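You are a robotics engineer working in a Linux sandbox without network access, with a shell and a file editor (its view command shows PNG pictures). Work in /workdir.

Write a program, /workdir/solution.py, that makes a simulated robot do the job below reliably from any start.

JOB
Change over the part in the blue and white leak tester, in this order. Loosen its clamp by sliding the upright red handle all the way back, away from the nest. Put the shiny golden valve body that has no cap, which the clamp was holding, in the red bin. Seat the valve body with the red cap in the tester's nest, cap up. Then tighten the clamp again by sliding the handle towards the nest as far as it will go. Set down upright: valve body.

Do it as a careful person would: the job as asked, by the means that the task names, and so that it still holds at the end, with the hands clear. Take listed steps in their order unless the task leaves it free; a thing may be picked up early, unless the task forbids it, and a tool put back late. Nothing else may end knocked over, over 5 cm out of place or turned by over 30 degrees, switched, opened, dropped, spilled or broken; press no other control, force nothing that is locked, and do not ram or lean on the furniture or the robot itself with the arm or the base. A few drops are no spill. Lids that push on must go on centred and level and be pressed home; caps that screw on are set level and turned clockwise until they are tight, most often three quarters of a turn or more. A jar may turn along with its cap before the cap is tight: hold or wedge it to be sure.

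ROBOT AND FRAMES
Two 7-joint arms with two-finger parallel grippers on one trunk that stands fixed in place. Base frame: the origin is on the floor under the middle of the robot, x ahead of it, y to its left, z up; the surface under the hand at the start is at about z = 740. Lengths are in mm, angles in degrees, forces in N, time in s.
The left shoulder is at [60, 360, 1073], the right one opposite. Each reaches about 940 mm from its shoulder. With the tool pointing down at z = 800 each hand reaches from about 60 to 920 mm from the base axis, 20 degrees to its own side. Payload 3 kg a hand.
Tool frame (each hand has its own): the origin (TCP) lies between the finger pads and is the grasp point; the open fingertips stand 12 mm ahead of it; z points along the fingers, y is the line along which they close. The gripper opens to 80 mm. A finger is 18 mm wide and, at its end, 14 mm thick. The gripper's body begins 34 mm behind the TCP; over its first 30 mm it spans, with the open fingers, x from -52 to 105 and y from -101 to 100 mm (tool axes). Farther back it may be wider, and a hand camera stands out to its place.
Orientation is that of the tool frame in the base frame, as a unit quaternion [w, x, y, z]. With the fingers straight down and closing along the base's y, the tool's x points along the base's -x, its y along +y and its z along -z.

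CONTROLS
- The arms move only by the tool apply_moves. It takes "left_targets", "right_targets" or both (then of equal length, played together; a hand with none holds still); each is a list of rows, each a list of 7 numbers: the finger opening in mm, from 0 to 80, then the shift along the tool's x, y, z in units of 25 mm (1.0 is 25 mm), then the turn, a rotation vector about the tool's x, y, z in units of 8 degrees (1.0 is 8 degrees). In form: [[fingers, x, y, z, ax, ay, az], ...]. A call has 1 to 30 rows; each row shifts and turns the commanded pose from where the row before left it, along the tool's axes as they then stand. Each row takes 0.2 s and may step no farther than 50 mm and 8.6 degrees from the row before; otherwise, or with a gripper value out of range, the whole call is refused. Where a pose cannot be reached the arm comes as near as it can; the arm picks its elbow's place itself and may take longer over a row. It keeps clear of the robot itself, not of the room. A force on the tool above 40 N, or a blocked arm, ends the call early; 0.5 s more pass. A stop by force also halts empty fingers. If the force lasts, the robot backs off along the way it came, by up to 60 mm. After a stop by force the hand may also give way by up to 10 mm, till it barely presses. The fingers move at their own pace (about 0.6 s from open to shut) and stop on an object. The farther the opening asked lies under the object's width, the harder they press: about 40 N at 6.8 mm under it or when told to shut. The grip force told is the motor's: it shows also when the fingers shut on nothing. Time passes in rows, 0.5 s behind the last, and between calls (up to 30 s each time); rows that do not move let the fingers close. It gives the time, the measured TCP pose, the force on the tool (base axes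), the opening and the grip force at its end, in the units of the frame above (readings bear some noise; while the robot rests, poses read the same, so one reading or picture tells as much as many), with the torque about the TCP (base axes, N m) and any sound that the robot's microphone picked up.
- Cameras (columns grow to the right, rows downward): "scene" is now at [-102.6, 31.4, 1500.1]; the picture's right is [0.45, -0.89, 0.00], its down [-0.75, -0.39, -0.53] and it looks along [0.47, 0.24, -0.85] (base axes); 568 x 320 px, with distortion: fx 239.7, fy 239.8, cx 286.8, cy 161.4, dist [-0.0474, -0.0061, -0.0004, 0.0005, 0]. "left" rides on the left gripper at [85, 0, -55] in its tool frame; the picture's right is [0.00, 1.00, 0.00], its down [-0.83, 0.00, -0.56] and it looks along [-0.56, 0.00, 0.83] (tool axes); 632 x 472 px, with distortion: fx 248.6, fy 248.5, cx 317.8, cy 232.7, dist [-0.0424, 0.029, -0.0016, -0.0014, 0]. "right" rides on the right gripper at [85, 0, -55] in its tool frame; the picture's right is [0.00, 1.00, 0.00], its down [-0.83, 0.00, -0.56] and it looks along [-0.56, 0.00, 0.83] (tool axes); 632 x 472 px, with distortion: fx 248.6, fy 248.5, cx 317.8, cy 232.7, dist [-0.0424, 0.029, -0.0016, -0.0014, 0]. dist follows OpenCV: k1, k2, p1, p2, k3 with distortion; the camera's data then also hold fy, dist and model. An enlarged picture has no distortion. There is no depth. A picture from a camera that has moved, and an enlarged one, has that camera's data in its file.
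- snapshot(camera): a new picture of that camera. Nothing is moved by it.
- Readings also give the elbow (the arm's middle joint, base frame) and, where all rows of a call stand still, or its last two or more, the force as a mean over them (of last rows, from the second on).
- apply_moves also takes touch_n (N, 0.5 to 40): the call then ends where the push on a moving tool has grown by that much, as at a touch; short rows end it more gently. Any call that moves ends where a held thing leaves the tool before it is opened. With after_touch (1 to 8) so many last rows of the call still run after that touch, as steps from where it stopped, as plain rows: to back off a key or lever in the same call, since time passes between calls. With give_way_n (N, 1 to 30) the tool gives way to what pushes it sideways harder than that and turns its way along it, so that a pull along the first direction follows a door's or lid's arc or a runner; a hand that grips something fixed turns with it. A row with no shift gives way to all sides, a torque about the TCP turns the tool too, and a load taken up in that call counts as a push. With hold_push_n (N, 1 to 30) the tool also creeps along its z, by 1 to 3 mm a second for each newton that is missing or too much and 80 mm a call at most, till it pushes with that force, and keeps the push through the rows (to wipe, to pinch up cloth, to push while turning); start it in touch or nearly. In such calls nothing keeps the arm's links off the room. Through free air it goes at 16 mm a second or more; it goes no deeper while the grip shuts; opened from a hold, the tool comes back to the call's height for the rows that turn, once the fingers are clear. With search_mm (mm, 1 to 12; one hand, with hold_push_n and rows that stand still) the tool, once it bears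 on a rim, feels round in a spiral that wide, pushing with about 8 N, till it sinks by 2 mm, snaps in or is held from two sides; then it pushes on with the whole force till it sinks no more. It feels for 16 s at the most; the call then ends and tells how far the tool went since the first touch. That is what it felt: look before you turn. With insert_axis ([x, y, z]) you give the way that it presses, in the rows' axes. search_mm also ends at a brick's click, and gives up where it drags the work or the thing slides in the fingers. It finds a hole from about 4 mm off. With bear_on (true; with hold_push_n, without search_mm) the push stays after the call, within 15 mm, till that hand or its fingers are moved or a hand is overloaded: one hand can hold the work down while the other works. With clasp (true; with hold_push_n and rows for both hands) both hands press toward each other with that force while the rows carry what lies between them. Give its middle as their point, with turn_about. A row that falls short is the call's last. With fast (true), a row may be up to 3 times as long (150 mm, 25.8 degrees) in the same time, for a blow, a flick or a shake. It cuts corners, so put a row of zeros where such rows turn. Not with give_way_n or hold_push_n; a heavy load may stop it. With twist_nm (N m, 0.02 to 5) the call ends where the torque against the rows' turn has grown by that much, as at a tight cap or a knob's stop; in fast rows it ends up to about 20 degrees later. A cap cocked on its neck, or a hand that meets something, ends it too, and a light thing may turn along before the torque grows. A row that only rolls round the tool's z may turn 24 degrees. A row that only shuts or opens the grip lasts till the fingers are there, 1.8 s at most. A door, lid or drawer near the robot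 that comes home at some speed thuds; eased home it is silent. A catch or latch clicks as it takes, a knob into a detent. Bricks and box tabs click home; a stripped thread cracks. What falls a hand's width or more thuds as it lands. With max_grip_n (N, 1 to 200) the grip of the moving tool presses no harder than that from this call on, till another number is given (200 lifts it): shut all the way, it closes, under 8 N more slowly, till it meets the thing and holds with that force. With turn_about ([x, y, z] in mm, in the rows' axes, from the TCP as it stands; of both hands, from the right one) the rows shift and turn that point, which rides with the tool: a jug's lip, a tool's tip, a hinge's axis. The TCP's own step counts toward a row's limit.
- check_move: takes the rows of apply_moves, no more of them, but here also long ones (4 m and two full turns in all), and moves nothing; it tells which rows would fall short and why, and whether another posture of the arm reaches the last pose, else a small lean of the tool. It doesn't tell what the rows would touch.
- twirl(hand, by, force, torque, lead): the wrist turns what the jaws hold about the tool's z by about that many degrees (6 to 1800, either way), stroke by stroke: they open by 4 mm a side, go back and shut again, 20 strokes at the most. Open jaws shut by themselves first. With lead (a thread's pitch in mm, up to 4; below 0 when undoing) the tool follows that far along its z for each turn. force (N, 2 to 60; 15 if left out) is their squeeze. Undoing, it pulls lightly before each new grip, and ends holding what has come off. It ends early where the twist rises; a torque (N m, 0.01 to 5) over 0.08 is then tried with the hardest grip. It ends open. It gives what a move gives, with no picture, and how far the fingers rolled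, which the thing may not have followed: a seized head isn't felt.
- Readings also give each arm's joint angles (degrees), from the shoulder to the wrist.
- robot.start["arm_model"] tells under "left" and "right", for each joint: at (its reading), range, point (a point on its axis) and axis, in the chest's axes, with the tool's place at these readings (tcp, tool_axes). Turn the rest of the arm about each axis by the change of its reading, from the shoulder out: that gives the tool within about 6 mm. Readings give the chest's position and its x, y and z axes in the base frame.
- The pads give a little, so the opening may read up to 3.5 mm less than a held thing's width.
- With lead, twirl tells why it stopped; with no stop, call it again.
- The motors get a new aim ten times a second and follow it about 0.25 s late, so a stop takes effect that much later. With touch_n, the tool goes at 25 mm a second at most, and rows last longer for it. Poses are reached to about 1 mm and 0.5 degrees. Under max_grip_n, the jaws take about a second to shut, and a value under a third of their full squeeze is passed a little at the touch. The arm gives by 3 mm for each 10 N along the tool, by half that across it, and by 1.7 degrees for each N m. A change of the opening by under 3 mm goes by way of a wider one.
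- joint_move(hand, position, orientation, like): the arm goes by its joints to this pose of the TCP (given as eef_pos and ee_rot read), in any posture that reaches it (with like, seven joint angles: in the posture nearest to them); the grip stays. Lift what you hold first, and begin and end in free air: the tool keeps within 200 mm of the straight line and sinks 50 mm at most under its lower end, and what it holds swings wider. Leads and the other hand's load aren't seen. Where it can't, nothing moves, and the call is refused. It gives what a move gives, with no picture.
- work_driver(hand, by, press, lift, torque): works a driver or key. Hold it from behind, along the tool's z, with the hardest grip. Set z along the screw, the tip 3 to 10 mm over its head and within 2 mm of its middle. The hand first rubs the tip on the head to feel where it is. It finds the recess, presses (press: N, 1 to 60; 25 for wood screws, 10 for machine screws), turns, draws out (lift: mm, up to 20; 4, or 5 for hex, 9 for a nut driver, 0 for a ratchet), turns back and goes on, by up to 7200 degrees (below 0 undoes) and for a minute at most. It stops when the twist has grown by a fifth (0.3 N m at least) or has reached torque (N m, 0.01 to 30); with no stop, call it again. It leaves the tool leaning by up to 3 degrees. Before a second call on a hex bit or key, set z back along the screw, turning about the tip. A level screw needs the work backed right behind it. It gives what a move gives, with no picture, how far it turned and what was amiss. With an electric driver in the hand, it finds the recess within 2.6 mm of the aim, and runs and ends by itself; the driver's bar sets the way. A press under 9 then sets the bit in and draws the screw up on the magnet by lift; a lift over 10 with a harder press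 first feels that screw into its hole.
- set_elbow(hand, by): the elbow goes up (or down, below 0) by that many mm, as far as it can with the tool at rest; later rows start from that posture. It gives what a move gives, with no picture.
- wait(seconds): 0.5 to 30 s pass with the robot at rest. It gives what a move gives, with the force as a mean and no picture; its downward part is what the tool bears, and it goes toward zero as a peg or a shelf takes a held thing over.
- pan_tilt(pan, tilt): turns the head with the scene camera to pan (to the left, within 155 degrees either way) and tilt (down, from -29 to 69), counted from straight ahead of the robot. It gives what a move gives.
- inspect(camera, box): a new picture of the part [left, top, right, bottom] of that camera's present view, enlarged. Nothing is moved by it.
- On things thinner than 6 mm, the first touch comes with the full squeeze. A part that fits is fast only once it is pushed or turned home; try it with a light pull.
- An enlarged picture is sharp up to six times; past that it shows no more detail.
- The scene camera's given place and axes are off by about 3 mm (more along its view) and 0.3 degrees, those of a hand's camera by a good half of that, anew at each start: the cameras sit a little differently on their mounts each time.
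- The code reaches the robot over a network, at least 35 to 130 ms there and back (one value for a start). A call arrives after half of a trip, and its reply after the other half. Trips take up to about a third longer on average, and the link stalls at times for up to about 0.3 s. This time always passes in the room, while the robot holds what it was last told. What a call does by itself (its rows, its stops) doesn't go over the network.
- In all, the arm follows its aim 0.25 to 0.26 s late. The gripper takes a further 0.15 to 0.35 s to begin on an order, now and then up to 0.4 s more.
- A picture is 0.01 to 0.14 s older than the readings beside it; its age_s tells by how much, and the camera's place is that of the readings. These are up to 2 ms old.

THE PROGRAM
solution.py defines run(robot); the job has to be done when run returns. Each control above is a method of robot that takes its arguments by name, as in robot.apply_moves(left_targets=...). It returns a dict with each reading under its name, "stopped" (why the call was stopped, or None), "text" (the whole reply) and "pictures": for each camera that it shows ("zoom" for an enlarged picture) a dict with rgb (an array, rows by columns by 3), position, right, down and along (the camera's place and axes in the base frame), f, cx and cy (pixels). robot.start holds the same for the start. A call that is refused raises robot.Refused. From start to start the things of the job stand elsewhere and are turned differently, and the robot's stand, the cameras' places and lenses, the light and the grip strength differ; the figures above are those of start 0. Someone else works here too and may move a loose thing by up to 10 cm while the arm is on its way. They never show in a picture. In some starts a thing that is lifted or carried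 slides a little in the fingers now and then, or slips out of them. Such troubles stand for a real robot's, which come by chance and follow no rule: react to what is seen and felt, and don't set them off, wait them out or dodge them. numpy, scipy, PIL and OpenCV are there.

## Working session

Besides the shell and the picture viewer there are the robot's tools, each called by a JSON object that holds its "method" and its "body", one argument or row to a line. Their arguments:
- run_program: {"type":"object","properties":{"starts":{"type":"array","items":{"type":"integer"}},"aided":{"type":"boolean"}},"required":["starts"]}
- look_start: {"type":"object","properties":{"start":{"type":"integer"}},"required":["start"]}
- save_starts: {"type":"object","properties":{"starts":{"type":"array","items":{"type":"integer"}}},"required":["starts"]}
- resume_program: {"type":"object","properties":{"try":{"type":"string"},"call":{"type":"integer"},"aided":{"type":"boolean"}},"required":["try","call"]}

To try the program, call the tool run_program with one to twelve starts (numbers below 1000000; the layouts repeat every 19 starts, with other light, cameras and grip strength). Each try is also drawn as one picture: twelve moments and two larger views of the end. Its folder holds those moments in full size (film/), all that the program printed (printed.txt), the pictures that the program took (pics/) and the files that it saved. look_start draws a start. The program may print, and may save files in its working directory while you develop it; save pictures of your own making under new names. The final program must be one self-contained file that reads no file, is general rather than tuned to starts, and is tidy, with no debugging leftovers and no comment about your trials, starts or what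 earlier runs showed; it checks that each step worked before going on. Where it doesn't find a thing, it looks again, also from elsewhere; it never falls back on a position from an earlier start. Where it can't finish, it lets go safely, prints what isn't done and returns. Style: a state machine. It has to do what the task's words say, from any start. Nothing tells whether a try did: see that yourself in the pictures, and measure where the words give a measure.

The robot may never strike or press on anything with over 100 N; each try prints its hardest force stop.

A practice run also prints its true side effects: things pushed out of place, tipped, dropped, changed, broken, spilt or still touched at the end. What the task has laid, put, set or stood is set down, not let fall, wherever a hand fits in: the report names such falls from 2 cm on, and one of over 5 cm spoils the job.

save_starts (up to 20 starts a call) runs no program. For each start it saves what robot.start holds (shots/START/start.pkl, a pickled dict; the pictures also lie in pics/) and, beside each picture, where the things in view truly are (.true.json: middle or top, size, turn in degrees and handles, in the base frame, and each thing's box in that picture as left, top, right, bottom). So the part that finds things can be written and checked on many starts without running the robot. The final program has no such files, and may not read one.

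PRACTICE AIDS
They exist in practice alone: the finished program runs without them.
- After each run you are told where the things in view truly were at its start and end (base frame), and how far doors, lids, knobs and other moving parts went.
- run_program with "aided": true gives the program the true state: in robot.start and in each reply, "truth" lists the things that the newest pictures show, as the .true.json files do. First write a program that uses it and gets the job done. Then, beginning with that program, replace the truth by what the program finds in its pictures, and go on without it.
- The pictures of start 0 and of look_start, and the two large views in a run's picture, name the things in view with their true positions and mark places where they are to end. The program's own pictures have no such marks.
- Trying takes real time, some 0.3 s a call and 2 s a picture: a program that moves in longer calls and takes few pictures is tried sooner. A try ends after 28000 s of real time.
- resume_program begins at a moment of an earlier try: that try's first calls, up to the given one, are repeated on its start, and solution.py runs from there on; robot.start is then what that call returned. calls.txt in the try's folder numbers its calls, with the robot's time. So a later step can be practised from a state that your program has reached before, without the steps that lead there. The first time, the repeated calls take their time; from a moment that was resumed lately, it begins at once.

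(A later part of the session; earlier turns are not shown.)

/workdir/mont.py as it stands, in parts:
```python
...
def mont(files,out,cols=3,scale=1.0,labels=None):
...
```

```bash
cd /workdir && cat src/d_job.py
```

```text
# ---------------------------------------------------------------- the job

class State(Enum):
    SURVEY = auto()
    LOOSEN = auto()
    FIND = auto()
    PLAN = auto()
    GRASP = auto()
    CARRY = auto()
    SET_DOWN = auto()
    BALANCE = auto()
    PUT_BACK = auto()
    TIGHTEN = auto()
    DONE = auto()


STEPS = ("loosen the clamp", "put the old valve body in the red bin",
         "seat the capped valve body in the nest", "tighten the clamp")
OVERVIEWS = ((520, 60), (410, -110), (420, 220), (590, -110), (600, 180))
CARRY_HEIGHT = BENCH + BIN_HEIGHT + 43  # of the valve's middle
PATIENCE = 20  # how often a state may run for one valve; a run that ends in trouble counts four times
CLAMP_OPEN, CLAMP_TIGHT = 1.2, 31.2  # the travel with the handle right back, and with the seals on the valve


def yaw_of(tool):
    return heading(-tool.R[:, 0])


def lean_of(tool):
    return 180 - tool.tilt


def stations(grasp, target):
    """The tool's poses for setting a valve down and, where it can and must, for guarding it."""
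    return [target * grasp.pose] + ([target * grasp.guard] if grasp.guard and target.tilt < 1 else [])


class Changeover:
    """The state machine. FIND to PUT_BACK serve first the old valve body, then the capped one."""

    def __init__(self, robot):
        self.robot = robot
        self.left, self.right = Arm(robot, "left"), Arm(robot, "right")
        self.arm = self.right
        self.tester = self.slide = self.bin = None
        self.clutter = []
        self.shape = BARE_VALVE  # the valve being dealt with
        self.valve = None  # its pose when last seen
        self.grasp = self.target = None
        self.held = None  # its pose in the tool frame while the hand has it
        self.misses = 0  # how often it has touched down too soon
        self.topples = 0  # how often the old valve has been seen lying in the bin
        self.done = set()

    def run(self):
        # For each state: what it does, and where to go on after trouble.
        table = {
            State.SURVEY: (self.survey, State.SURVEY),
            State.LOOSEN: (self.loosen, State.LOOSEN),
            State.FIND: (self.find, State.FIND),
            State.PLAN: (self.plan, State.FIND),
            State.GRASP: (self.take, State.FIND),
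            State.CARRY: (self.carry, State.PUT_BACK),
            State.SET_DOWN: (self.set_down, State.PUT_BACK),
            State.BALANCE: (self.balance, State.FIND),
            State.PUT_BACK: (self.put_back, State.FIND),
            State.TIGHTEN: (self.tighten, State.TIGHTEN),
        }
        state, effort = State.SURVEY, Counter()
        while state is not State.DONE:
            action, fallback = table[state]
            key = (state, self.shape is BARE_VALVE)
            effort[key] += 1
            if effort[key] > PATIENCE:
                self.let_go()
                break
            try:
                state = action()
            except (Trouble, self.robot.Refused) as trouble:
                print(f"{state.name}: {trouble}")
                effort[key] += 3
                state = fallback
                if state is not State.PUT_BACK:
                    self.let_go()
        missing = [step for step in STEPS if step not in self.done]
        print("Not done: " + "; ".join(missing) if missing else "The changeover is done.")

    def let_go(self):
        """Lowers what the hand still holds till it rests, opens the fingers and rises clear."""
        arm = self.arm
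        try:
            if self.held is not None:
                self.valve = arm.pose * self.held
                if self.holding():
                    arm.feel(arm.aim.shifted([0, 0, BENCH + VALVE_RADIUS - 5 - self.valve.p[2]]), 4)
        except (Trouble, self.robot.Refused) as trouble:
            print(f"While setting down: {trouble}")
        self.held = None
        try:
            if arm.opening == 0:
                arm.grip(min(arm.width + 14, 80.0))
            away = arm.aim.backed_off(30) if arm.aim.p[2] < arm.TRAVEL_HEIGHT - 30 else arm.aim
            arm.move(away, arm.raised(away), step=20)
        except (Trouble, self.robot.Refused) as trouble:
            print(f"While letting go: {trouble}")

    def use(self, arm):
        """Makes this the working arm and parks the other."""
        if arm is not self.arm:
            self.arm.arrive(*self.arm.way_to(self.arm.parking))
            self.arm = arm

    # ------------------------------------------------------------ looking

    def overviews(self):
        """Pictures of the bench from above, one place after another."""
        for x, y in OVERVIEWS:
            self.use(self.left)
            yield self.arm.look_from(Pose([x, y, BENCH + 340], rot("y", 10) @ DOWN))

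    def search(self, finder, name):
        for view in self.overviews():
            found = finder(view)
            if found is not None:
                return found
        raise Trouble(f"{name} is not in sight")

    def map_bench(self):
        self.clutter = find_clutter(next(self.overviews()))
        self.bin = self.search(find_bin, "the red bin")

    def measure_tester(self):
        """Looks closely at the tester for its pose and the clamp's travel, and returns the picture."""
        self.use(self.left)
        for place in ([-50, -45, 170], [-80, -70, 200], [-110, -20, 180]):
            view = self.arm.look_from(self.tester * Pose(place, DOWN))
            tester, slide, match = fit_tester(view, self.tester, self.slide)
            if match > 0.6:
                self.tester, self.slide = tester, slide
                return view
        raise Trouble("the tester cannot be made out from close by")

    def examine(self, place):
        """Looks at a place at a slant and from above; the valve's pose if it is there."""
        above = Pose([min(place[0] + 50, self.tester.p[0] - 40), place[1], BENCH + 190], DOWN)
        poses = (above.shifted([-130, 0, 0]), above)
        spare = {arm: min(map(arm.spare_reach, poses)) for arm in (self.left, self.right)}
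        if spare[self.arm] < -20:
            self.use(max(spare, key=spare.get))
        views = [self.arm.look_from(pose) for pose in poses]
        self.bin = find_bin(views[1]) or self.bin
        return find_valve(*views, self.shape, place)

    def pick_out_valve(self, view):
        """Examines the shiny things that an overview shows, the likeliest first."""
        near = self.valve.p if self.valve else view.origin
        spots = [patch.spot for patch in shiny_patches(view, near) if patch.spot[0] < self.tester.p[0] + 100]
        for spot in sorted(spots, key=lambda spot: identify_valve([view], self.shape, spot) is None)[:2]:
            valve = self.examine(spot)
            if valve is not None:
                return valve
        return None

    def in_bin(self, valve):
        x, y, z = self.bin.inverse()(valve.p)
        return max(abs(x), abs(y)) < 45 and z < BIN_HEIGHT - 15

    def seated(self, valve):
        x, y, z = self.tester.inverse()(valve.p) - SEATED.p
        skew = angle(valve.R[:, 0], self.tester.R[:, 1])
        return abs(x) < 6 and abs(y) < 8 and abs(z) < 3.5 and valve.tilt < 8 and min(skew, 180 - skew) < 8

    def holding(self):
        return self.arm.opening == 0 and abs(self.arm.width - self.grasp.width) < 5

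    def measure_load(self, lifted=True):
        """Updates how the valve sits in the fingers; returns the picture with the valve masked out."""
        if not self.holding():
            raise Trouble("the valve body has left the fingers")
        view = self.arm.look()
        expected = view.tool * self.held
        valve, match = fit_pose([view], self.shape, expected, [3, 3, 6, 4, 4, 8], (20, 14) + REACHES)
        # A valve that stood level keeps its tilt even when it slides; the picture tells only a gross turn better.
        if self.valve.tilt < 1 and (not lifted or angle(valve.R[:, 2], expected.R[:, 2]) < 7):
            guess = Pose(valve.p, expected.R) if lifted else expected
            valve, match = fit_pose([view], self.shape, guess, [3, 3, 3, 0.1, 0.1, 4])
        if match > 0.5:
            self.held = view.tool.inverse() * valve
        view.hide(view.tool(self.held(points_of(self.shape))))
        return view

    def look_round_for_bin(self):
        """Looks for the bin from a little higher up, with the valve in the hand."""
        start = self.arm.aim
        for shift in ([-60, 0, 110], [30, 0, 110], [0, 90, 110], [-30, -90, 110]):
            self.arm.move(start.shifted(shift), step=25)
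            found = find_bin(self.measure_load())
            if found is not None:
                return found
        raise Trouble("the red bin is not in sight")

    # ------------------------------------------------------------ planning

    def terrain(self):
        terrain = Terrain(self.tester.p[2] - NEST_HEIGHT)
        for block in tester_blocks(self.slide):
            terrain.add(self.tester(block))
        terrain.add(self.bin(points_of(BIN)), hollow=True)
        for corners in self.clutter:
            if np.linalg.norm(corners[:, :2] - self.valve.p[:2], axis=1).max() > 75:
                terrain.add(corners)
        return terrain

    def targets(self, terrain):
        """Poses to set the valve down in, with costs: at its destination, else on the bench to grasp it anew."""
        yaws = [self.tester.R @ SEATED.R @ rot("z", yaw) for yaw in (0, -30, 30, -60, 60, -90, 90, -135, 135, 180)]
        if self.shape is CAPPED_VALVE:
            targets = [(0, self.tester * SEATED)]
        else:
            # The valve rolls over easily in the bin, so one that was picked up askew is first stood on the bench.
            risk, offsets = 0 if self.valve.tilt < 1 else 450, (0, -8, 8, -16, 16)
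            targets = [(risk + np.hypot(x, y), Pose(self.bin([x, y, BIN_FLOOR + VALVE_RADIUS]), R))
                       for x in offsets for y in offsets for R in yaws]
        for rank, spot in enumerate(terrain.open_spots()):
            for R in yaws:
                cost = 300 + 10 * rank + 0.4 * angle(R[:, 0], yaws[0][:, 0])
                targets += [(cost + 4 * abs(roll), Pose(spot + VALVE_RADIUS * UP, R @ rot("x", roll)))
                            for roll in (0, -60, 60, -107, 107)]
            # A valve that stands on end can best be laid down once its stem points at the robot.
            for on_end in (rot("y", -90), rot("z", 180) @ rot("y", 90)):
                targets += [(900 + 10 * rank + abs(yaw), Pose(spot + VALVE_LENGTH / 2 * UP, rot("z", yaw) @ on_end))
                            for yaw in (0, -30, 30, -90, 90)]
        return sorted(targets, key=lambda target: target[0])

    @staticmethod
    def strain(arm, tool, opening, terrain):
        """How awkward a tool pose is; infinite if it is out of reach or there is no room for the hand."""
        if lean_of(tool) > 52 or abs(yaw_of(tool)) > 100 or arm.spare_reach(tool) < 0:
            return np.inf
        if terrain.clearance(tool(hand_points(opening))) < 2:
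            return np.inf
        return 0.2 * abs(yaw_of(tool)) + lean_of(tool) ** 2 / 60

    def places_for(self, arm, grasp, terrain, targets):
        """The targets that suit a grasp as (cost, target), the best first."""
        places = []
        for cost, target in targets:
            if len(places) >= 6 and cost > places[0][0] + 60:
                break
            cost += sum(self.strain(arm, tool, grasp.opening, terrain) for tool in stations(grasp, target))
            if cost < np.inf:
                places.append((cost, target))
        return sorted(places, key=lambda option: option[0])

    def carry_way(self, start, end, held):
        """Tool poses that take the valve up, along the front of the tester, and to above its target."""
        start, end = (tool.shifted((CARRY_HEIGHT - tool(held.p)[2]) * UP) for tool in (start, end))
        if start.distance(end) < 40:
            return [start, end]
        lane = self.tester.p[0] - 100
        return [start, *(tool.shifted([min(lane - tool.p[0], 0), 0, 0]) for tool in (start, end)), end]

    def choose_grasp(self):
        """Picks the arm, the grasp and the target; says whether there is any."""
        terrain = self.terrain()
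        targets = self.targets(terrain)
        picks, options = [], []
        for arm in (self.left, self.right):
            for grasp in grasps(self.shape):
                strain = self.strain(arm, self.valve * grasp.pose, grasp.opening, terrain)
                picks.append((grasp.cost + strain + 40 * (arm is not self.arm), arm, grasp))
        for cost, arm, grasp in sorted(picks, key=lambda pick: pick[0]):
            if cost == np.inf or len(options) >= 6 and cost > min(option[0] for option in options) + 60:
                break
            options += [(cost + more, arm, grasp, target)
                        for more, target in self.places_for(arm, grasp, terrain, targets)[:6]]
        for _, arm, grasp, target in sorted(options, key=lambda option: option[0])[:40]:
            self.use(arm)
            pick, puts = self.valve * grasp.pose, stations(grasp, target)
            if arm.reaches([*arm.way_to(pick), *self.carry_way(pick, puts[0], grasp.pose.inverse()), *puts]):
                self.grasp, self.target = grasp, target
                return True
        return False

    # ------------------------------------------------------------ states

    def survey(self):
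        self.tester, self.slide = self.search(find_tester, "the leak tester")
        self.map_bench()
        return State.LOOSEN

    def slide_handle(self, to):
        """Grips the handle and slides it towards this travel till it meets its stop."""
        self.use(self.left)
        arm = self.arm

        def at(slide):
            return self.tester * Pose([0, HANDLE_BACK + slide, 82], rot("y", -25) @ DOWN)

        arm.opening = 50.0
        arm.arrive(*arm.way_to(at(self.slide).backed_off(75)), at(self.slide).backed_off(35))
        if arm.feel(at(self.slide), 10, 8):
            raise Trouble("something is in the way of the handle")
        arm.grip(0)
        if abs(arm.width - 22) > 4:
            raise Trouble("the fingers missed the handle")
        try:
            arm.feel(at(to), 15, 1.4)
        finally:
            self.slide = self.tester.inverse()(arm.pose.p)[1] - HANDLE_BACK
        arm.grip(50.0)
        arm.move(arm.aim.backed_off(75))

    def loosen(self):
        self.measure_tester()
        if self.slide > CLAMP_OPEN:
            self.slide_handle(-8)
            return State.LOOSEN
        self.done.add(STEPS[0])
        self.valve = self.tester * SEATED
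        return State.FIND

    def find(self):
        """Finds the valve; this is also the check on each setting down."""
        valve = self.examine(self.valve.p) if self.valve else None
        self.valve = valve or self.search(self.pick_out_valve, "the valve body")
        if self.shape is CAPPED_VALVE:
            if self.seated(self.valve):
                self.done.add(STEPS[2])
                return State.TIGHTEN
        elif self.in_bin(self.valve) and self.valve.tilt < 15:
            self.done.add(STEPS[1])
            return self.turn_to_capped_valve()
        return State.PLAN

    def turn_to_capped_valve(self):
        self.shape, self.valve = CAPPED_VALVE, None
        return State.FIND

    def plan(self):
        if self.valve.tilt < 8:
            self.valve = self.valve.levelled()
            if self.choose_grasp():
                return State.GRASP
        self.map_bench()
        toppled = self.shape is BARE_VALVE and self.in_bin(self.valve)
        self.topples += toppled
        if not (toppled and self.topples > 3) and self.choose_grasp():
            return State.GRASP
        if toppled:
            print("The old valve body lies in the red bin, where the hand cannot stand it upright.")
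            return self.turn_to_capped_valve()
        raise Trouble("there is no room to grasp the valve body")

    def take(self):
        arm, grasp = self.arm, self.grasp
        gap = 62 - np.linalg.norm(grasp.pose.p)
        above = (self.valve * grasp.pose).backed_off(gap)
        arm.opening = grasp.opening
        arm.arrive(*arm.way_to(above.backed_off(40)), above)
        valve, match = fit_pose([arm.look()], self.shape, self.valve, [6, 6, 1.5, 2, 2, 8])
        if match < 0.55 or not valve.near(self.valve, 6, 10):
            raise Trouble("the valve body is no longer where it was seen")
        self.valve = valve.levelled() if valve.tilt < 6 else valve
        tool = self.valve * grasp.pose
        arm.trim(tool.backed_off(gap))
        touched = arm.feel(tool, 3)
        short = -tool.inverse()(arm.pose.p)[2] if touched else 0
        if short > 6:
            raise Trouble("the fingers met something short of the valve body")
        arm.trim(tool.backed_off(short + 1.5))  # fingertips that touch the body would jam as they close
        arm.grip(0)
        self.held = arm.pose.inverse() * self.valve
        if not self.holding():
            self.held = None
            raise Trouble("the fingers missed the valve body")
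        self.measure_load(lifted=False)
        self.misses = 0
        return State.CARRY

    def tool_for_target(self):
        return self.target * self.held.inverse()

    def carry(self):
        """Brings the valve to above its target, and follows the bin if that has been moved."""
        lifted, *way = self.carry_way(self.arm.aim, self.tool_for_target(), self.held)
        self.arm.arrive(lifted, step=15)
        self.measure_load()
        self.arm.arrive(*way, step=25)
        view = self.measure_load()
        if not self.in_bin(self.target):
            return State.SET_DOWN
        planned, self.bin = self.bin, find_bin(view) or self.look_round_for_bin()
        if self.bin.distance(planned) < 6:
            return State.SET_DOWN
        terrain, grasp = self.terrain(), self.grasp._replace(pose=self.held.inverse())
        places = self.places_for(self.arm, grasp, terrain, self.targets(terrain))
        if not places:
            raise Trouble("there is no place to set the valve body down")
        self.target = places[0][1]
        return State.CARRY

    def set_down(self):
        """Lowers the valve till it rests. If that is too soon, it has slid or caught on something."""
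        arm, tool = self.arm, self.tool_for_target()
        arm.trim(tool.shifted((CARRY_HEIGHT - self.target.p[2]) * UP))
        if not arm.feel(tool.shifted(15 * UP), 6, 5):
            arm.trim(tool.shifted(15 * UP), 0.35)
            if not arm.feel(tool.shifted(5 * UP), 4, 2):
                arm.creep(tool.shifted(-25 * UP))
        if arm.pose.p[2] > tool.p[2] + 2 + self.misses:
            self.misses += 1
            if self.misses > 3:
                raise Trouble("the valve body does not come to rest in its place")
            return State.CARRY
        self.valve, self.held = arm.pose * self.held, None
        _, *guard = stations(self.grasp, self.target)
        if guard and self.strain(arm, *guard, self.grasp.opening, self.terrain()) < np.inf:
            return State.BALANCE
        self.let_go()
        return State.FIND

    def balance(self):
        """Turns the loosened fingers to flank the stem, and rolls the valve back till it leans on neither."""
        arm, grasp = self.arm, self.grasp
        guard = self.valve.levelled() * grasp.guard
        arm.grip(grasp.width + 4.5)
        arm.arrive(arm.aim.at_height(guard.p[2]), guard)
        bias = 0.0
        for attempt in range(8):
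            arm.grip(grasp.opening)
            self.robot.wait(seconds=1)
            view = arm.look()
            self.valve = fit_settled_valve(view, self.valve)
            if abs(view.tool.inverse()(self.valve([STEM_X, 0, 33]))[1]) < 4:
                break
            roll = roll_of(self.valve)
            leans = abs(roll) > 3.5
            bias += 0.8 * np.sign(roll) * (leans and attempt > 0)
            guard = rolled(self.valve, -roll - bias).levelled() * grasp.guard
            arm.trim(guard.at_height(arm.aim.p[2]))
            if leans:
                arm.grip(grasp.width + 1.5)
        arm.grip(grasp.opening + 10)
        self.let_go()
        return State.FIND

    def put_back(self):
        """After trouble on the way, takes the valve back to where it stood if the hand still has it."""
        if self.holding() and self.target is not self.valve:
            self.target, self.misses = self.valve, 0
            return State.CARRY
        self.let_go()
        return State.FIND

    def tighten(self):
        valve, match = fit_pose([self.measure_tester()], CAPPED_VALVE, self.valve, [3, 5, 1, 3, 3, 3])
        if match < 0.55 or not self.seated(valve):
            print("TIGHTEN: the valve body is no longer seated")
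            self.done.discard(STEPS[2])
            return State.LOOSEN
        if self.slide < CLAMP_TIGHT:
            self.slide_handle(41)
            return State.TIGHTEN
        self.done.add(STEPS[3])
        return State.DONE


def run(robot):
    Changeover(robot).run()
```

```bash
cd /workdir && cat src/z_dev.py src/w_tilt.py src/y_drop.py; ls runs | tail -20
```

```text
# ---- development logging
import pickle as _pickle, builtins as _b, time as _time
_log = open('log.txt', 'w'); _shots = []; _clock = [0.0]; _state = ['']
def _f(v):
    if isinstance(v, Pose):
        return '(%s yaw %.1f tilt %.1f)' % (np.round(v.p, 1), heading(v.R[:, 0]), v.tilt)
    if isinstance(v, (tuple, list)): return '[' + ', '.join(map(_f, v)) + ']'
    if isinstance(v, (float, np.floating)): return '%.2f' % v
    return str(v)
def log(*a): _b.print('%6.1f' % _clock[0], *map(_f, a), file=_log, flush=True)
def print(*a):
    _b.print(*a); log('PRINT', *a)
def _wrap(owner, name, after):
    f = getattr(owner, name) if owner else globals()[name]
    def g(*a, **k):
        r = f(*a, **k); after(r, *a, **k); return r
    setattr(owner, name, g) if owner else globals().__setitem__(name, g)
def _read(r, arm, reply):
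    _clock[0] = reply['clock']; arm.last = reply
_wrap(Arm, 'read', _read)
_wrap(Arm, 'play', lambda r, arm, rows, goal, **k: log('   ', arm.hand[0], len(rows), 'to', np.round(goal.p, 1), 'yaw %.0f lean %.0f' % (yaw_of(goal), lean_of(goal)), 'err', np.round(arm.pose.p - goal.p, 1), 'w', arm.width, 'F', arm.last[arm.hand + '_wrist_force'], 'TOUCH' if r else '', arm.last.get('sound', '')))
_n_looks = [0]
def _looked(v, arm):
    _n_looks[0] += 1; log("    look", _n_looks[0], np.round(np.median(arm.mount_errors, 0), 1) if arm.mount_errors else None)
_wrap(Arm, "look", _looked)
_wrap(None, 'fit_valve', lambda r, views, shape, c: log('    fit_valve', len(views), 'capped' if shape is CAPPED_VALVE else 'bare', r))
_wrap(None, 'fit_tester', lambda r, *a: log('    tester', r))
_wrap(None, 'find_bin', lambda r, *a: log('    bin', r))
_fp = fit_pose
def fit_pose(views, shape, guess, leeway, *a):
    r = _fp(views, shape, guess, leeway, *a)
    if (shape is BARE_VALVE or shape is CAPPED_VALVE) and leeway[0] < 10 and leeway[0] != 5: log('    valve fit', r, 'moved', np.round(r[0].p - guess.p, 1))
    return r
_wrap(Changeover, 'choose_grasp', lambda r, c: log('    chose', r, c.arm.hand, *( (c.grasp.opening, 'pick yaw %.0f lean %.0f' % (yaw_of(c.valve * c.grasp.pose), lean_of(c.valve * c.grasp.pose)), 'target', c.target, 'put yaw %.0f lean %.0f' % (yaw_of(c.target * c.grasp.pose), lean_of(c.target * c.grasp.pose))) if r else ())))
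def _staged(name):
    f = getattr(Changeover, name)
    def g(self):
        _state[0] = name; log(name.upper(), 'valve', self.valve); t = _time.process_time()
        try: return f(self)
        finally: log('    cpu %.1f' % (_time.process_time() - t))
    setattr(Changeover, name, g)
for _n in 'survey loosen find plan take carry set_down balance put_back tighten'.split(): _staged(_n)

_look0 = Arm.look
def _look(arm):
    snap = arm.robot.snapshot
    class R:
        def __getattr__(s, n): return getattr(rob, n)
        def snapshot(s, **k):
            r = snap(**k); arm.shot = r; return r
    rob = arm.robot; arm.robot = R()
    try: v = _look0(arm)
    finally: arm.robot = rob
    return v
Arm.look = _look
def _truth(c):
    name = 'cracked valve body' if c.shape is BARE_VALVE else 'capped valve body'
    t = [t for t in c.arm.shot.get('truth', []) if t['name'] == name]
    return t[0] if t else None
_lal = Changeover.measure_load
def _measure_load(c, **k):
    before = c.held; v = _lal(c, **k); t = _truth(c)
    log('    LOAD', 'SLID' if angle(c.held.R[:,2], before.R[:,2]) > 0.15 else 'same', v.tool * c.held, 'true', t and (t['centre'], t['yaw'], t['tilt']))
    return v
Changeover.measure_load = _measure_load
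_ex = Changeover.examine
def _examine(c, place):
    v = _ex(c, place); t = _truth(c)
    log('    EXAMINED', v, 'true', t and (t['centre'], t['yaw'], t['tilt']))
    return v
Changeover.examine = _examine

_cur = []
_bal = Changeover.balance
def _balance(c):
    _cur[:] = [c]
    return _bal(c)
Changeover.balance = _balance
_fsv = fit_settled_valve
def fit_settled_valve(view, before):
    r = _fsv(view, before); t = _truth(_cur[0]); o = view.tool.inverse()(r([STEM_X, 0, 33]))
    log('    BAL look %d' % _n_looks[0], 'stem %.1f %.1f' % (o[0], o[1]), 'roll %.1f' % roll_of(r), r, 'true', t and (t['centre'], t['yaw'], t['tilt']))
    return r


# ---- development: a false belief about the valve's roll at its first setting down
_sd0 = Changeover.set_down
_tilted = []
def _set_down(c):
    if c.shape is BARE_VALVE and not _tilted:
        rng = np.random.default_rng(int(abs(c.robot.start['pictures']['left']['position'][0] * 1000 + c.robot.start['right_eef_pos'][1] * 77)))
        roll = rng.uniform(*ROLLS) * rng.choice([-1, 1]); _tilted.append(roll)
        c.held = c.held * Pose([0, 0, 33], rot('x', roll)) * Pose([0, 0, -33], np.eye(3))
        print('INJECTED ROLL %.1f' % roll)
    return _sd0(c)
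Changeover.set_down = _set_down
def _stop(c): return State.DONE
if SHORT: Changeover.turn_to_capped_valve = _stop


# ---- development: one injected drop
_inj = {}
_init0 = Changeover.__init__
def _init(c, robot):
    _init0(c, robot)
    rng = np.random.default_rng(int(abs(robot.start['pictures']['left']['position'][0] * 1000 + robot.start['right_eef_pos'][1] * 77)))
    _inj.update(c=c, bare=WHICH == 'bare' or WHICH == 'any' and rng.random() < 0.5, row=int(rng.integers(*ROWS)), done=False)
Changeover.__init__ = _init
_play0 = Arm.play
def _play(arm, rows, goal, **k):
    c = _inj['c']
    if not _inj['done'] and c.held is not None and arm.opening == 0 and (c.shape is BARE_VALVE) == _inj['bare'] and _state[0] in ('carry', 'set_down'):
        if _inj['row'] < len(rows):
            _inj['done'] = True; n = _inj['row']
            r = arm.robot.apply_moves(**{arm.hand + '_targets': rows[:n] + [[45.0] + rows[n][1:], [45.0, 0, 0, 0, 0, 0, 0]]})
            r = arm.robot.apply_moves(**{arm.hand + '_targets': [[0.0, 0, 0, 0, 0, 0, 0]]})
            arm.read(r); arm.aim = arm.pose
            print('INJECTED DROP', 'bare' if _inj['bare'] else 'capped', np.round(arm.pose.p))
            raise Trouble('the held thing left the tool')
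        _inj['row'] -= len(rows)
    return _play0(arm, rows, goal, **k)
Arm.play = _play
043_start59
044_start59
045_start59
046_start59
047_start59
048_start59
049_start19
049_start59
049_start65
050_start52
050_start60
050_start61
050_start68
050_start69
050_start70
051_start60
051_start61
051_start68
051_start69
051_start70
```

```bash
cd /workdir && grep -h "BAL look" runs/04[9]*/log.txt runs/05*/log.txt | cut -c1-200; for d in runs/049* runs/05*; do echo $d $(grep -c "BAL look" $d/log.txt) $(ls $d/pics | wc -l); done; ls runs/051_start68 runs/051_start68/pics; cat mont.py
```

```text
  64.3     BAL look 12 stem -1.7 -5.3 roll 1.1 ([608.8 -82.4 765.5] yaw 179.6 tilt 1.6) true [[608.00, -82.00, 771.00], -180.00, 0]
  67.8     BAL look 13 stem -0.9 2.0 roll 2.8 ([608.6 -82.6 765.7] yaw 179.6 tilt 3.5) true [[608.00, -82.00, 771.00], -180.00, 0]
  72.8     BAL look 13 stem 2.0 -7.1 roll -0.8 ([ 356.9 -242.8  765.5] yaw -58.8 tilt 2.5) true [[357.00, -242.00, 771.00], -59.00, 1]
  76.5     BAL look 14 stem 1.8 0.2 roll 0.0 ([ 356.3 -242.9  765.3] yaw -59.0 tilt 2.4) true [[356.00, -242.00, 771.00], -59.00, 0]
  74.4     BAL look 13 stem 1.9 6.2 roll -1.2 ([ 629.7 -141.4  765.3] yaw -116.9 tilt 1.6) true [[629.00, -142.00, 771.00], -117.00, 1]
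  78.6     BAL look 14 stem 0.7 6.2 roll 10.5 ([ 629.7 -141.8  765.5] yaw -117.4 tilt 10.5) true [[629.00, -142.00, 771.00], -117.00, 0]
  83.7     BAL look 15 stem -0.1 0.5 roll -1.1 ([ 632.3 -142.6  765.8] yaw -117.6 tilt 1.1) true [[632.00, -144.00, 772.00], -117.00, 7]
  71.4     BAL look 13 stem 0.4 -6.8 roll -0.9 ([ 322.1 -221.3  766. ] yaw -132.7 tilt 0.9) true [[322.00, -221.00, 771.00], -132.00, 0]
  75.4     BAL look 14 stem -1.2 -0.6 roll -1.0 ([ 321.9 -220.9  766. ] yaw -132.1 tilt 1.9) true [[322.00, -221.00, 771.00], -132.00, 0]
  69.1     BAL look 13 stem 0.4 -5.8 roll -1.2 ([ 302.4 -125.5  765.6] yaw -158.3 tilt 1.2) true [[302.00, -125.00, 771.00], -158.00, 0]
  73.0     BAL look 14 stem 0.2 -1.4 roll -0.5 ([ 302.2 -125.5  765.8] yaw -157.8 tilt 0.6) true [[302.00, -125.00, 771.00], -158.00, 0]
runs/049_start19 0 34
runs/049_start59 0 34
runs/049_start65 0 34
runs/050_start52 0 34
runs/050_start60 0 48
runs/050_start61 0 38
runs/050_start68 0 42
runs/050_start69 0 54
runs/050_start70 0 42
runs/051_start60 2 36
runs/051_start61 2 38
runs/051_start68 3 44
runs/051_start69 2 38
runs/051_start70 2 38
runs/051_start68:
calls.txt
film
film.png
log.txt
pics
printed.txt
solution.py

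runs/051_start68/pics:
000_left.json
000_left.png
000_right.json
000_right.png
000_scene.json
000_scene.png
003_left.json
003_left.png
006_left.json
006_left.png
008_left.json
008_left.png
010_left.json
010_left.png
022_left.json
022_left.png
024_left.json
024_left.png
026_left.json
026_left.png
030_left.json
030_left.png
038_left.json
038_left.png
041_left.json
041_left.png
043_left.json
043_left.png
046_left.json
046_left.png
061_left.json
061_left.png
066_left.json
066_left.png
072_left.json
072_left.png
077_left.json
077_left.png
080_left.json
080_left.png
082_left.json
082_left.png
085_left.json
085_left.png
import sys,cv2,numpy as np
def mont(files,out,cols=3,scale=1.0,labels=None):
    ims=[cv2.imread(f) if isinstance(f,str) else f for f in files]
    ims=[cv2.resize(i,None,fx=scale,fy=scale,interpolation=cv2.INTER_CUBIC if scale>1 else cv2.INTER_AREA) for i in ims]
    h=max(i.shape[0] for i in ims);w=max(i.shape[1] for i in ims)
    rows=(len(ims)+cols-1)//cols
    M=np.zeros((rows*h,cols*w,3),np.uint8)
    for k,i in enumerate(ims):
        r,c=divmod(k,cols);M[r*h:r*h+i.shape[0],c*w:c*w+i.shape[1]]=i
        if labels: cv2.putText(M,str(labels[k]),(c*w+4,r*h+16),0,0.55,(0,255,255),2)
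    cv2.imwrite(out,M)
if __name__=='__main__':
    mont(sys.argv[4:],sys.argv[1],int(sys.argv[2]),float(sys.argv[3]),labels=[f.split('/')[-1][:14] for f in sys.argv[4:]])
```

```bash
cd /workdir && python - <<'E'
import cv2,numpy as np,glob
from mont import mont
ims=[];lab=[]
for d,ks in (('051_start68',(13,14,15)),('051_start60',(12,13)),('051_start61',(13,14)),('051_start69',(13,14))):
    fs=sorted(glob.glob(f'runs/{d}/pics/*_left.png'))
    for k in ks:
        im=cv2.imread(fs[k]); ims.append(im[200:400,190:440]); lab.append(d[-2:]+' '+str(k))
mont(ims,'v/a.png',3,2.0,lab)
E
sed -n '/SET_DOWN/,$p' runs/051_start68/log.txt | head -60 | cut -c1-220
```

```text
  53.8 SET_DOWN valve ([741.1  85.6 788. ] yaw -90.2 tilt 0.0)
  57.5     l 14 to [ 632.5 -147.9  877.9] yaw -2 lean 6 err [-1.1  0.4 -0.3] w 17.20 F [0.20, 0.40, -2.70]  
  60.7     l 13 to [ 632.5 -147.9  814.7] yaw -2 lean 6 err [-0.1  0.1  0.9] w 17.20 F [0.00, 0.00, -2.80]  
  61.7     l 2 to [ 632.5 -147.9  814.7] yaw -2 lean 6 err [ 0.1  0.  -0.6] w 17.20 F [0.60, -0.80, -3.10]  
  62.7     l 2 to [ 632.5 -147.9  814.7] yaw -2 lean 6 err [-0.   0.3  0.6] w 17.20 F [-0.40, 0.00, -3.60]  
  64.3     l 5 to [ 632.5 -147.9  804.7] yaw -2 lean 6 err [ 0.2  0.4 -0.1] w 17.20 F [0.10, -0.30, -3.10]  
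  68.0     l 60 to [ 632.5 -147.9  774.7] yaw -2 lean 6 err [ 0.9  0.3 25. ] w 17.20 F [-0.70, -0.30, -1.60] TOUCH 
  69.5     l 50 to [ 632.5 -147.9  774.7] yaw -2 lean 6 err [ 0.5  0.1 24.9] w 17.20 F [0.80, 0.20, -2.20] TOUCH 
  69.5     cpu 0.0
  69.5 BALANCE valve ([ 636.5 -142.6  764.6] yaw -119.7 tilt 0.3)
  70.8     l 1 to [ 633.  -147.8  799.6] yaw -2 lean 6 err [0.2 0.  0.2] w 22.50 F [0.50, -0.50, 0.40]  
  73.4     l 10 to [ 633.5 -147.8  802.6] yaw 60 lean 0 err [ 0.2 -0.7 -0.1] w 22.60 F [0.20, -0.30, -0.40]  
  74.4     l 1 to [ 633.5 -147.8  802.6] yaw 60 lean 0 err [ 0.3 -0.4 -0.2] w 30.20 F [0.30, -0.10, -1.10]  
  74.4     look 13 [-0.6  0.5  0.9]
  74.4     BAL look 13 stem 1.9 6.2 roll -1.2 ([ 629.7 -141.4  765.3] yaw -116.9 tilt 1.6) true [[629.00, -142.00, 771.00], -117.00, 1]
  77.7     l 2 to [ 626.6 -146.6  802.6] yaw 63 lean 0 err [ 0.4 -0.1  0.8] w 30.20 F [-0.40, -0.30, -0.90]  
  78.6     l 1 to [ 626.6 -146.6  802.6] yaw 63 lean 0 err [0.4 0.1 0.6] w 30.20 F [0.60, -0.20, -0.30]  
  78.6     look 14 [-0.6  0.5  0.9]
  78.6     BAL look 14 stem 0.7 6.2 roll 10.5 ([ 629.7 -141.8  765.5] yaw -117.4 tilt 10.5) true [[629.00, -142.00, 771.00], -117.00, 0]
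  81.6     l 2 to [ 630.6 -149.   802.6] yaw 63 lean 0 err [-0.4  0.2 -1.1] w 30.20 F [0.10, 0.10, 0.60]  
  82.6     l 1 to [ 630.6 -149.   802.6] yaw 63 lean 0 err [-0.4  0.2 -1.2] w 19.40 F [-1.30, 0.20, 0.80]  
  83.7     l 1 to [ 630.6 -149.   802.6] yaw 63 lean 0 err [-0.4  0.2 -1.2] w 30.60 F [0.30, 0.00, -0.20]  
  83.7     look 15 [-0.6  0.5  0.9]
  83.7     BAL look 15 stem -0.1 0.5 roll -1.1 ([ 632.3 -142.6  765.8] yaw -117.6 tilt 1.1) true [[632.00, -144.00, 772.00], -117.00, 7]
  87.0     l 1 to [ 630.6 -149.   802.6] yaw 63 lean 0 err [-0.4  0.2 -1.2] w 40.50 F [-0.20, -0.10, -0.70]  
  89.2     l 8 to [ 630.6 -149.   920. ] yaw 63 lean 0 err [-0.5 -0.2 -1.4] w 40.50 F [0.20, -0.60, 0.10]  
  89.2     cpu 1.2
  89.2 FIND valve ([ 632.3 -142.6  765.8] yaw -117.6 tilt 1.1)
  92.4     l 11 to [ 552.3 -142.6  930. ] yaw -0 lean 0 err [-0.4  0.3 -0.7] w 80.10 F [0.80, 0.70, -0.50]  
  92.4     look 16 [-0.6  0.5  0.9]
  94.7     l 7 to [ 682.3 -142.6  930. ] yaw -0 lean 0 err [-0.5 -0.1 -1. ] w 80.10 F [0.20, 0.20, 0.20]  
  94.7     look 17 [-0.6  0.5  0.9]
  94.7     bin ([ 639.4 -143.8  740. ] yaw 0.2 tilt 0.0)
  94.7     fit_valve 2 capped [([ 665.4 -164.   764.7] yaw -111.3 tilt 56.0), 0.82]
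  94.7     fit_valve 2 bare [([ 665.3 -164.1  765. ] yaw -111.4 tilt 115.1), 0.93]
  94.7     EXAMINED ([ 665.3 -164.1  765. ] yaw -111.4 tilt 115.1) true [[670.00, -166.00, 763.00], -112.00, 113]
  94.7     cpu 0.8
  94.7 PLAN valve ([ 665.3 -164.1  765. ] yaw -111.4 tilt 115.1)
  98.4     l 11 to [ 520.   60. 1080.] yaw -0 lean 10 err [-0.3  0.1 -0.7] w 80.10 F [0.00, 0.20, 0.20]  
  98.4     look 18 [-0.6  0.5  0.9]
 100.0     l 4 to [ 520.   60. 1080.] yaw -0 lean 10 err [ 0.  -0.1 -0.5] w 80.10 F [0.90, -0.40, 0.20]  
 100.0     look 19 [-0.6  0.5  0.9]
 100.0     bin ([ 638.1 -143.3  740. ] yaw -0.2 tilt 0.0)
 100.0     chose False left
 100.0 PRINT The old valve body lies in the red bin, where the hand cannot stand it upright.
 100.0     cpu 0.3
 100.0 PRINT Not done: put the old valve body in the red bin; seat the capped valve body in the nest; tighten the clamp
```

View /workdir/v/a.png

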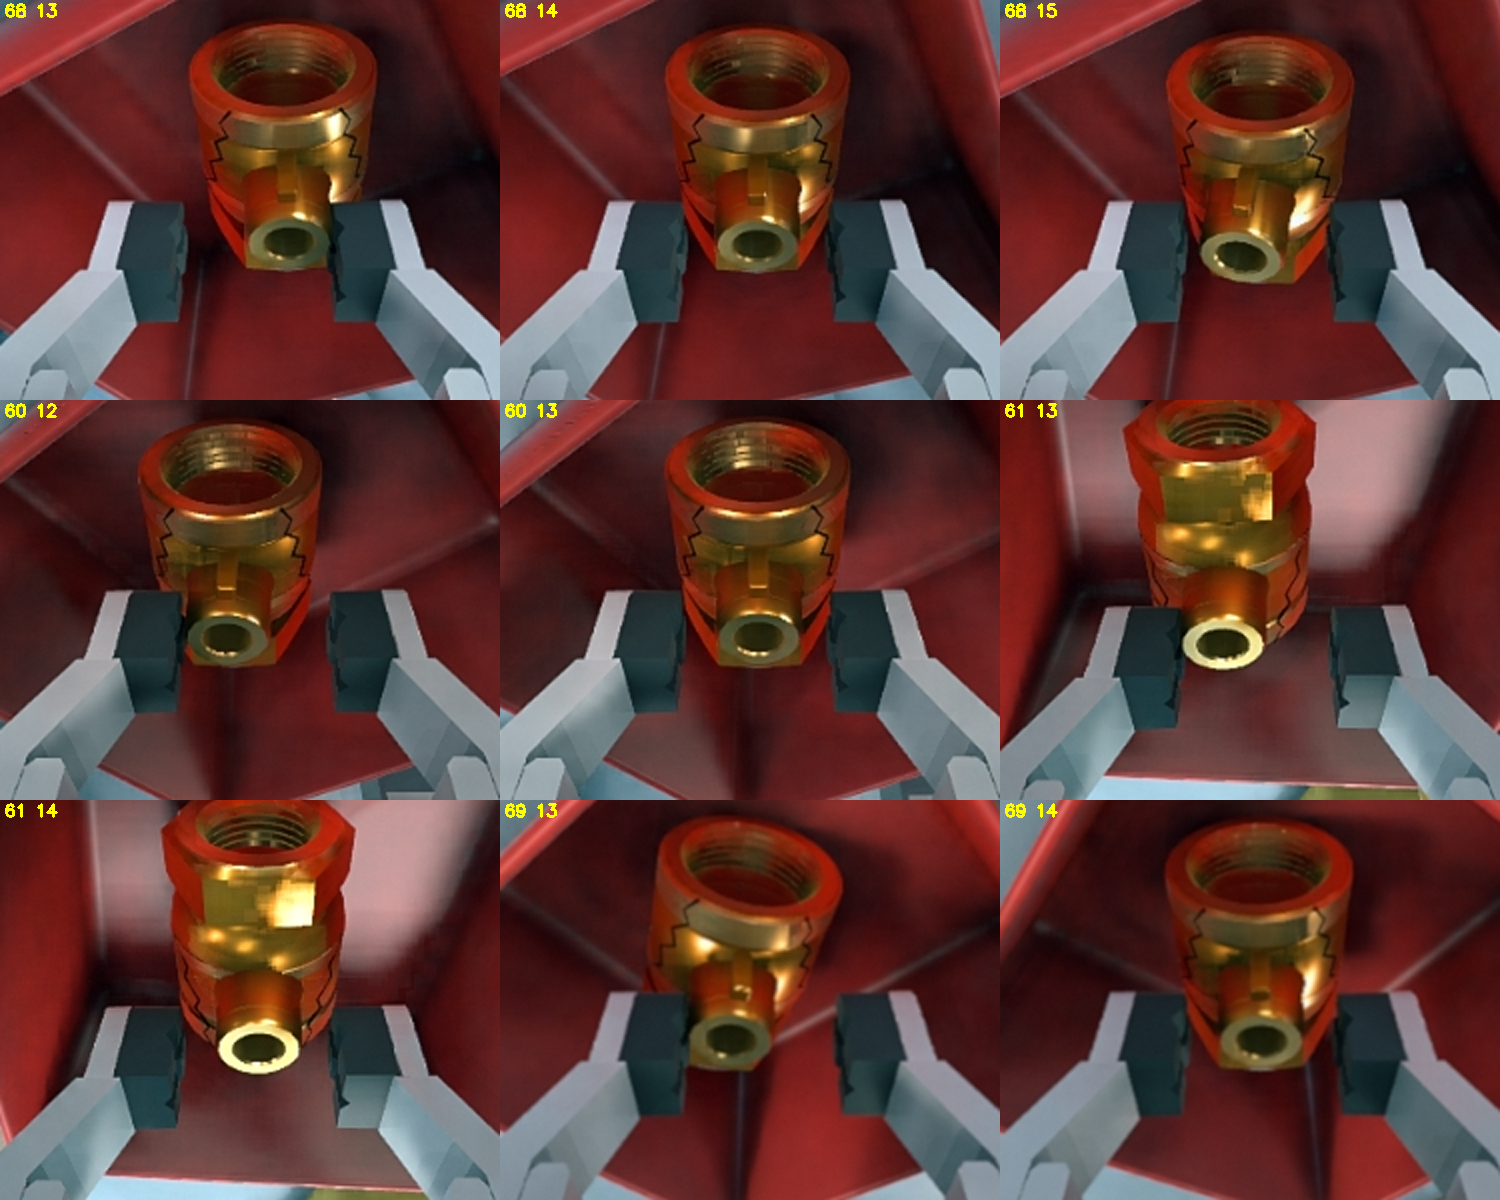

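```bash
cd /workdir && cat data.py; cat t35.py; cat runs/051_start68/pics/061_left.json | head -c 900; echo; grep -n "BALANCE" -A14 runs/050_start69/log.txt | cut -c1-200 | head -50
```

```text
import pickle,glob,re
def shots(tags=None,runs=('004','005')):
    out=[]
    for r in runs:
        for f in sorted(glob.glob(f'/workdir/runs/{r}_start*/shots.pkl'),key=lambda f:int(re.search(r'start(\d+)',f).group(1))):
            s=int(re.search(r'start(\d+)',f).group(1))
            for x in pickle.load(open(f,'rb')):
                if tags is None or x['tag'] in tags:x['start']=s;out.append(x)
    return out
import sys
from t33 import *
from multiprocessing import Pool
D = pickle.load(open('v/bare.pkl', 'rb'))
seen, E = set(), []
for e in D:
    key = (e['run'], e['tilt'], tuple(e['centre']))
    if e['kind'] == 'ex' and e['est'] and key not in seen: seen.add(key); E.append(e)
def mount_err(run):
    l = [l for l in open(f'runs/{run}/log.txt') if ' look ' in l and '[' in l][4]
    return np.array(l[l.index('[') + 1:l.index(']')].split(), float)
def views(e):
    vs = [load(e['run'], *p) for p in e['pics']]
    if e['pics'][0][1] == 'left':
        for v in vs: v.origin = v.origin - v.tool.R @ mount_err(e['run'])
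    return vs
def one(e):
    t = time.process_time()
    pose = find_valve(*views(e), BARE_VALVE, np.array(e['centre']))
    if pose is None: return None
    return pose.tilt, np.linalg.norm(pose([0, 0, 6.4]) - e['centre']), time.process_time() - t
if __name__ == '__main__':
    R = Pool(8).map(one, E)
    up = [r[0] for e, r in zip(E, R) if r and e['tilt'] < 1]
    print('upright n %d est tilt mean %.1f max %.1f' % (len(up), np.mean(up), max(up)), 'none', sum(r is None for r in R), 'cpu %.1f' % np.mean([r[2] for r in R if r]))
    err = [(e['tilt'], r[0], r[1]) for e, r in zip(E, R) if r and e['tilt'] >= 1]
    d = np.array([abs(a - b) for a, b, c in err])
    print('tilted n %d median %.1f  >4: %d  >10: %d' % (len(d), np.median(d), (d > 4).sum(), (d > 10).sum()), 'centre>5:', sum(c > 5 for a, b, c in err))
    print(' '.join('%d/%.0f%s' % (a, b, '!' * int(c > 5)) for a, b, c in sorted(err)))
{"position": [591.4, -221.9, 858.0], "right": [-0.8694, 0.494, -0.0031], "down": [0.4065, 0.7188, 0.5641], "along": [0.2809, 0.4891, -0.8258], "f": 248.6, "cx": 317.8, "cy": 232.7, "fy": 248.5, "dist": [-0.0424, 0.029, -0.0016, -0.0014, 0], "model": "radial", "age_s": 0.023}
79:  64.4 BALANCE valve ([ 315.5 -216.   764.7] yaw -150.4 tilt 0.0)
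80-  65.7     l 1 to [ 310.2 -219.   798.9] yaw -32 lean 10 err [-0.1 -0.3  0.3] w 22.70 F [-0.20, -0.50, 0.30]  
81-  68.1     l 9 to [ 310.3 -219.   799.7] yaw 30 lean 0 err [-0.7  0.6  0.1] w 22.60 F [-0.10, 0.00, 0.30]  
82-  69.1     l 1 to [ 310.3 -219.   799.7] yaw 30 lean 0 err [-0.6  0.6  0.1] w 30.40 F [0.20, -1.40, -0.70]  
83-  69.1     look 13 [2.2 1.1 1.1]
84-  69.1     valve fit [([ 323.4 -217.6  765.2] yaw -132.0 tilt 5.5), 0.81] moved [ 7.9 -1.6  0.5]
85:  69.1     BALANCE aside -4.9 [([ 323.4 -217.6  765.2] yaw -132.0 tilt 5.5), 0.81] true [[322.00, -218.00, 772.00], -131.00, 5]
86-  72.0     l 1 to [ 310.3 -219.   799.7] yaw 30 lean 0 err [-0.6  0.5  0.3] w 19.80 F [-0.40, -0.40, -0.40]  
87-  73.0     l 2 to [ 309.3 -217.2  799.7] yaw 30 lean 0 err [ 0.  -0.7 -0. ] w 20.00 F [0.60, -1.40, 2.90]  
88-  74.2     l 1 to [ 309.3 -217.2  799.7] yaw 30 lean 0 err [ 0.2 -0.1 -0.5] w 30.90 F [0.90, -0.10, 1.20]  
89-  74.2     look 14 [2.2 1.1 1.1]
90-  74.2     valve fit [([ 323.3 -216.2  765.3] yaw -131.5 tilt 4.6), 0.83] moved [-0.1  1.3  0.1]
91:  74.2     BALANCE aside -5.2 [([ 323.3 -216.2  765.3] yaw -131.5 tilt 4.6), 0.83] true [[322.00, -217.00, 772.00], -131.00, 4]
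92-  77.2     l 1 to [ 309.3 -217.2  799.7] yaw 30 lean 0 err [ 0.  -0.6  0.1] w 20.00 F [-0.60, -0.50, 2.00]  
93-  78.2     l 2 to [ 308.3 -215.5  799.7] yaw 30 lean 0 err [ 0.  -0.  -0.1] w 20.40 F [-1.00, -0.70, 3.30]  
94-  79.5     l 1 to [ 308.3 -215.5  799.7] yaw 30 lean 0 err [ 0.3  0.1 -0.6] w 31.50 F [0.60, 0.40, 3.10]  
95-  79.5     look 15 [2.2 1.1 1.1]
96-  79.5     valve fit [([ 323.  -213.3  765.6] yaw -131.2 tilt 5.9), 0.84] moved [-0.3  2.9  0.2]
97:  79.5     BALANCE aside -4.0 [([ 323.  -213.3  765.6] yaw -131.2 tilt 5.9), 0.84] true [[322.00, -214.00, 772.00], -130.00, 6]
98-  83.1     l 1 to [ 308.3 -215.5  799.7] yaw 30 lean 0 err [ 0.3 -0.3 -0.2] w 19.90 F [0.80, -1.10, 2.30]  
99-  84.2     l 2 to [ 307.3 -213.7  799.7] yaw 30 lean 0 err [-0.2  0.3  0.2] w 20.10 F [0.60, 0.00, 0.80]  
100-  85.7     l 1 to [ 307.3 -213.7  799.7] yaw 30 lean 0 err [-0.1  0.3  0.2] w 31.30 F [-0.50, -0.30, 0.70]  
101-  85.7     look 16 [2.2 1.1 1.1]
102-  85.7     valve fit [([ 322.9 -210.7  765.4] yaw -132.0 tilt 3.8), 0.85] moved [-0.1  2.6 -0.1]
103:  85.7     BALANCE aside -5.4 [([ 322.9 -210.7  765.4] yaw -132.0 tilt 3.8), 0.85] true [[322.00, -211.00, 772.00], -131.00, 3]
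104-  88.7     l 1 to [ 307.3 -213.7  799.7] yaw 30 lean 0 err [-0.2  0.1  0.5] w 19.90 F [-0.80, -0.90, 0.50]  
105-  89.7     l 2 to [ 306.3 -212.   799.7] yaw 30 lean 0 err [-0.4  0.5 -0.1] w 20.00 F [0.60, -0.20, 2.90]  
106-  90.9     l 1 to [ 306.3 -212.   799.7] yaw 30 lean 0 err [-0.2  0.3 -0.9] w 30.80 F [0.60, 0.20, 1.10]  
107-  90.9     look 17 [2.2 1.1 1.1]
108-  90.9     valve fit [([ 322.5 -209.   765.6] yaw -132.6 tilt 3.4), 0.87] moved [-0.4  1.7  0.2]
109:  90.9     BALANCE aside -5.8 [([ 322.5 -209.   765.6] yaw -132.6 tilt 3.4), 0.87] true [[322.00, -209.00, 772.00], -132.00, 4]
110-  93.9     l 1 to [ 306.3 -212.   799.7] yaw 30 lean 0 err [-0.6 -0.2 -0. ] w 19.70 F [0.20, -0.30, 2.10]  
111-  94.9     l 2 to [ 305.3 -210.3  799.7] yaw 30 lean 0 err [-0.1  0.3 -0.1] w 19.70 F [-0.30, -0.80, 3.10]  
112-  96.1     l 1 to [ 305.3 -210.3  799.7] yaw 30 lean 0 err [ 0.1  0.3 -1.1] w 31.00 F [1.20, 0.20, 0.20]  
113-  96.1     look 18 [2.2 1.1 1.1]
114-  96.1     valve fit [([ 323.  -206.7  765.6] yaw -132.0 tilt 2.5), 0.91] moved [ 0.5  2.3 -0. ]
115:  96.1     BALANCE aside -6.3 [([ 323.  -206.7  765.6] yaw -132.0 tilt 2.5), 0.91] true [[322.00, -207.00, 771.00], -131.00, 2]
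116-  98.9     l 1 to [ 305.3 -210.3  799.7] yaw 30 lean 0 err [ 0.1 -0.1 -0.3] w 19.40 F [0.30, -1.20, 1.20]  
117-  99.9     l 2 to [ 304.3 -208.5  799.7] yaw 30 lean 0 err [-0.3  0.4 -0. ] w 19.50 F [0.30, -0.70, 0.20]  
118- 100.9     l 1 to [ 304.3 -208.5  799.7] yaw 30 lean 0 err [-0.3  0.4 -0.2] w 30.90 F [0.40, -0.60, -0.60]  
119- 100.9     look 19 [2.2 1.1 1.1]
120- 100.9     valve fit [([ 323.2 -204.5  765.7] yaw -138.8 tilt 0.9), 0.91] moved [0.2 2.2 0.1]
121: 100.9     BALANCE aside -7.0 [([ 323.2 -204.5  765.7] yaw -138.8 tilt 0.9), 0.91] true [[323.00, -204.00, 771.00], -138.00, 1]
122- 103.9     l 1 to [ 304.3 -208.5  799.7] yaw 30 lean 0 err [-0.2  0.3 -0.1] w 18.40 F [-0.50, -0.80, -0.20]  
123- 105.0     l 2 to [ 303.3 -206.8  799.7] yaw 30 lean 0 err [ 0.2 -0.2 -0. ] w 18.70 F [0.60, -0.60, 2.00]  
124- 106.2     l 1 to [ 303.3 -206.8  799.7] yaw 30 lean 0 err [ 0.2  0.7 -0.7] w 30.90 F [1.30, -0.40, -0.70]  
125- 106.2     look 20 [2.2 1.1 1.1]
126- 106.2     valve fit [([ 322.7 -203.1  765.6] yaw -140.7 tilt 1.6), 0.89] moved [-0.6  1.4 -0.1]
127: 106.2     BALANCE aside -6.9 [([ 322.7 -203.1  765.6] yaw -140.7 tilt 1.6), 0.89] true [[322.00, -203.00, 771.00], -140.00, 1]
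128- 109.1     l 1 to [ 303.3 -206.8  799.7] yaw 30 lean 0 err [ 0.4  0.4 -0.2] w 18.80 F [0.00, -0.70, 1.70]  
```

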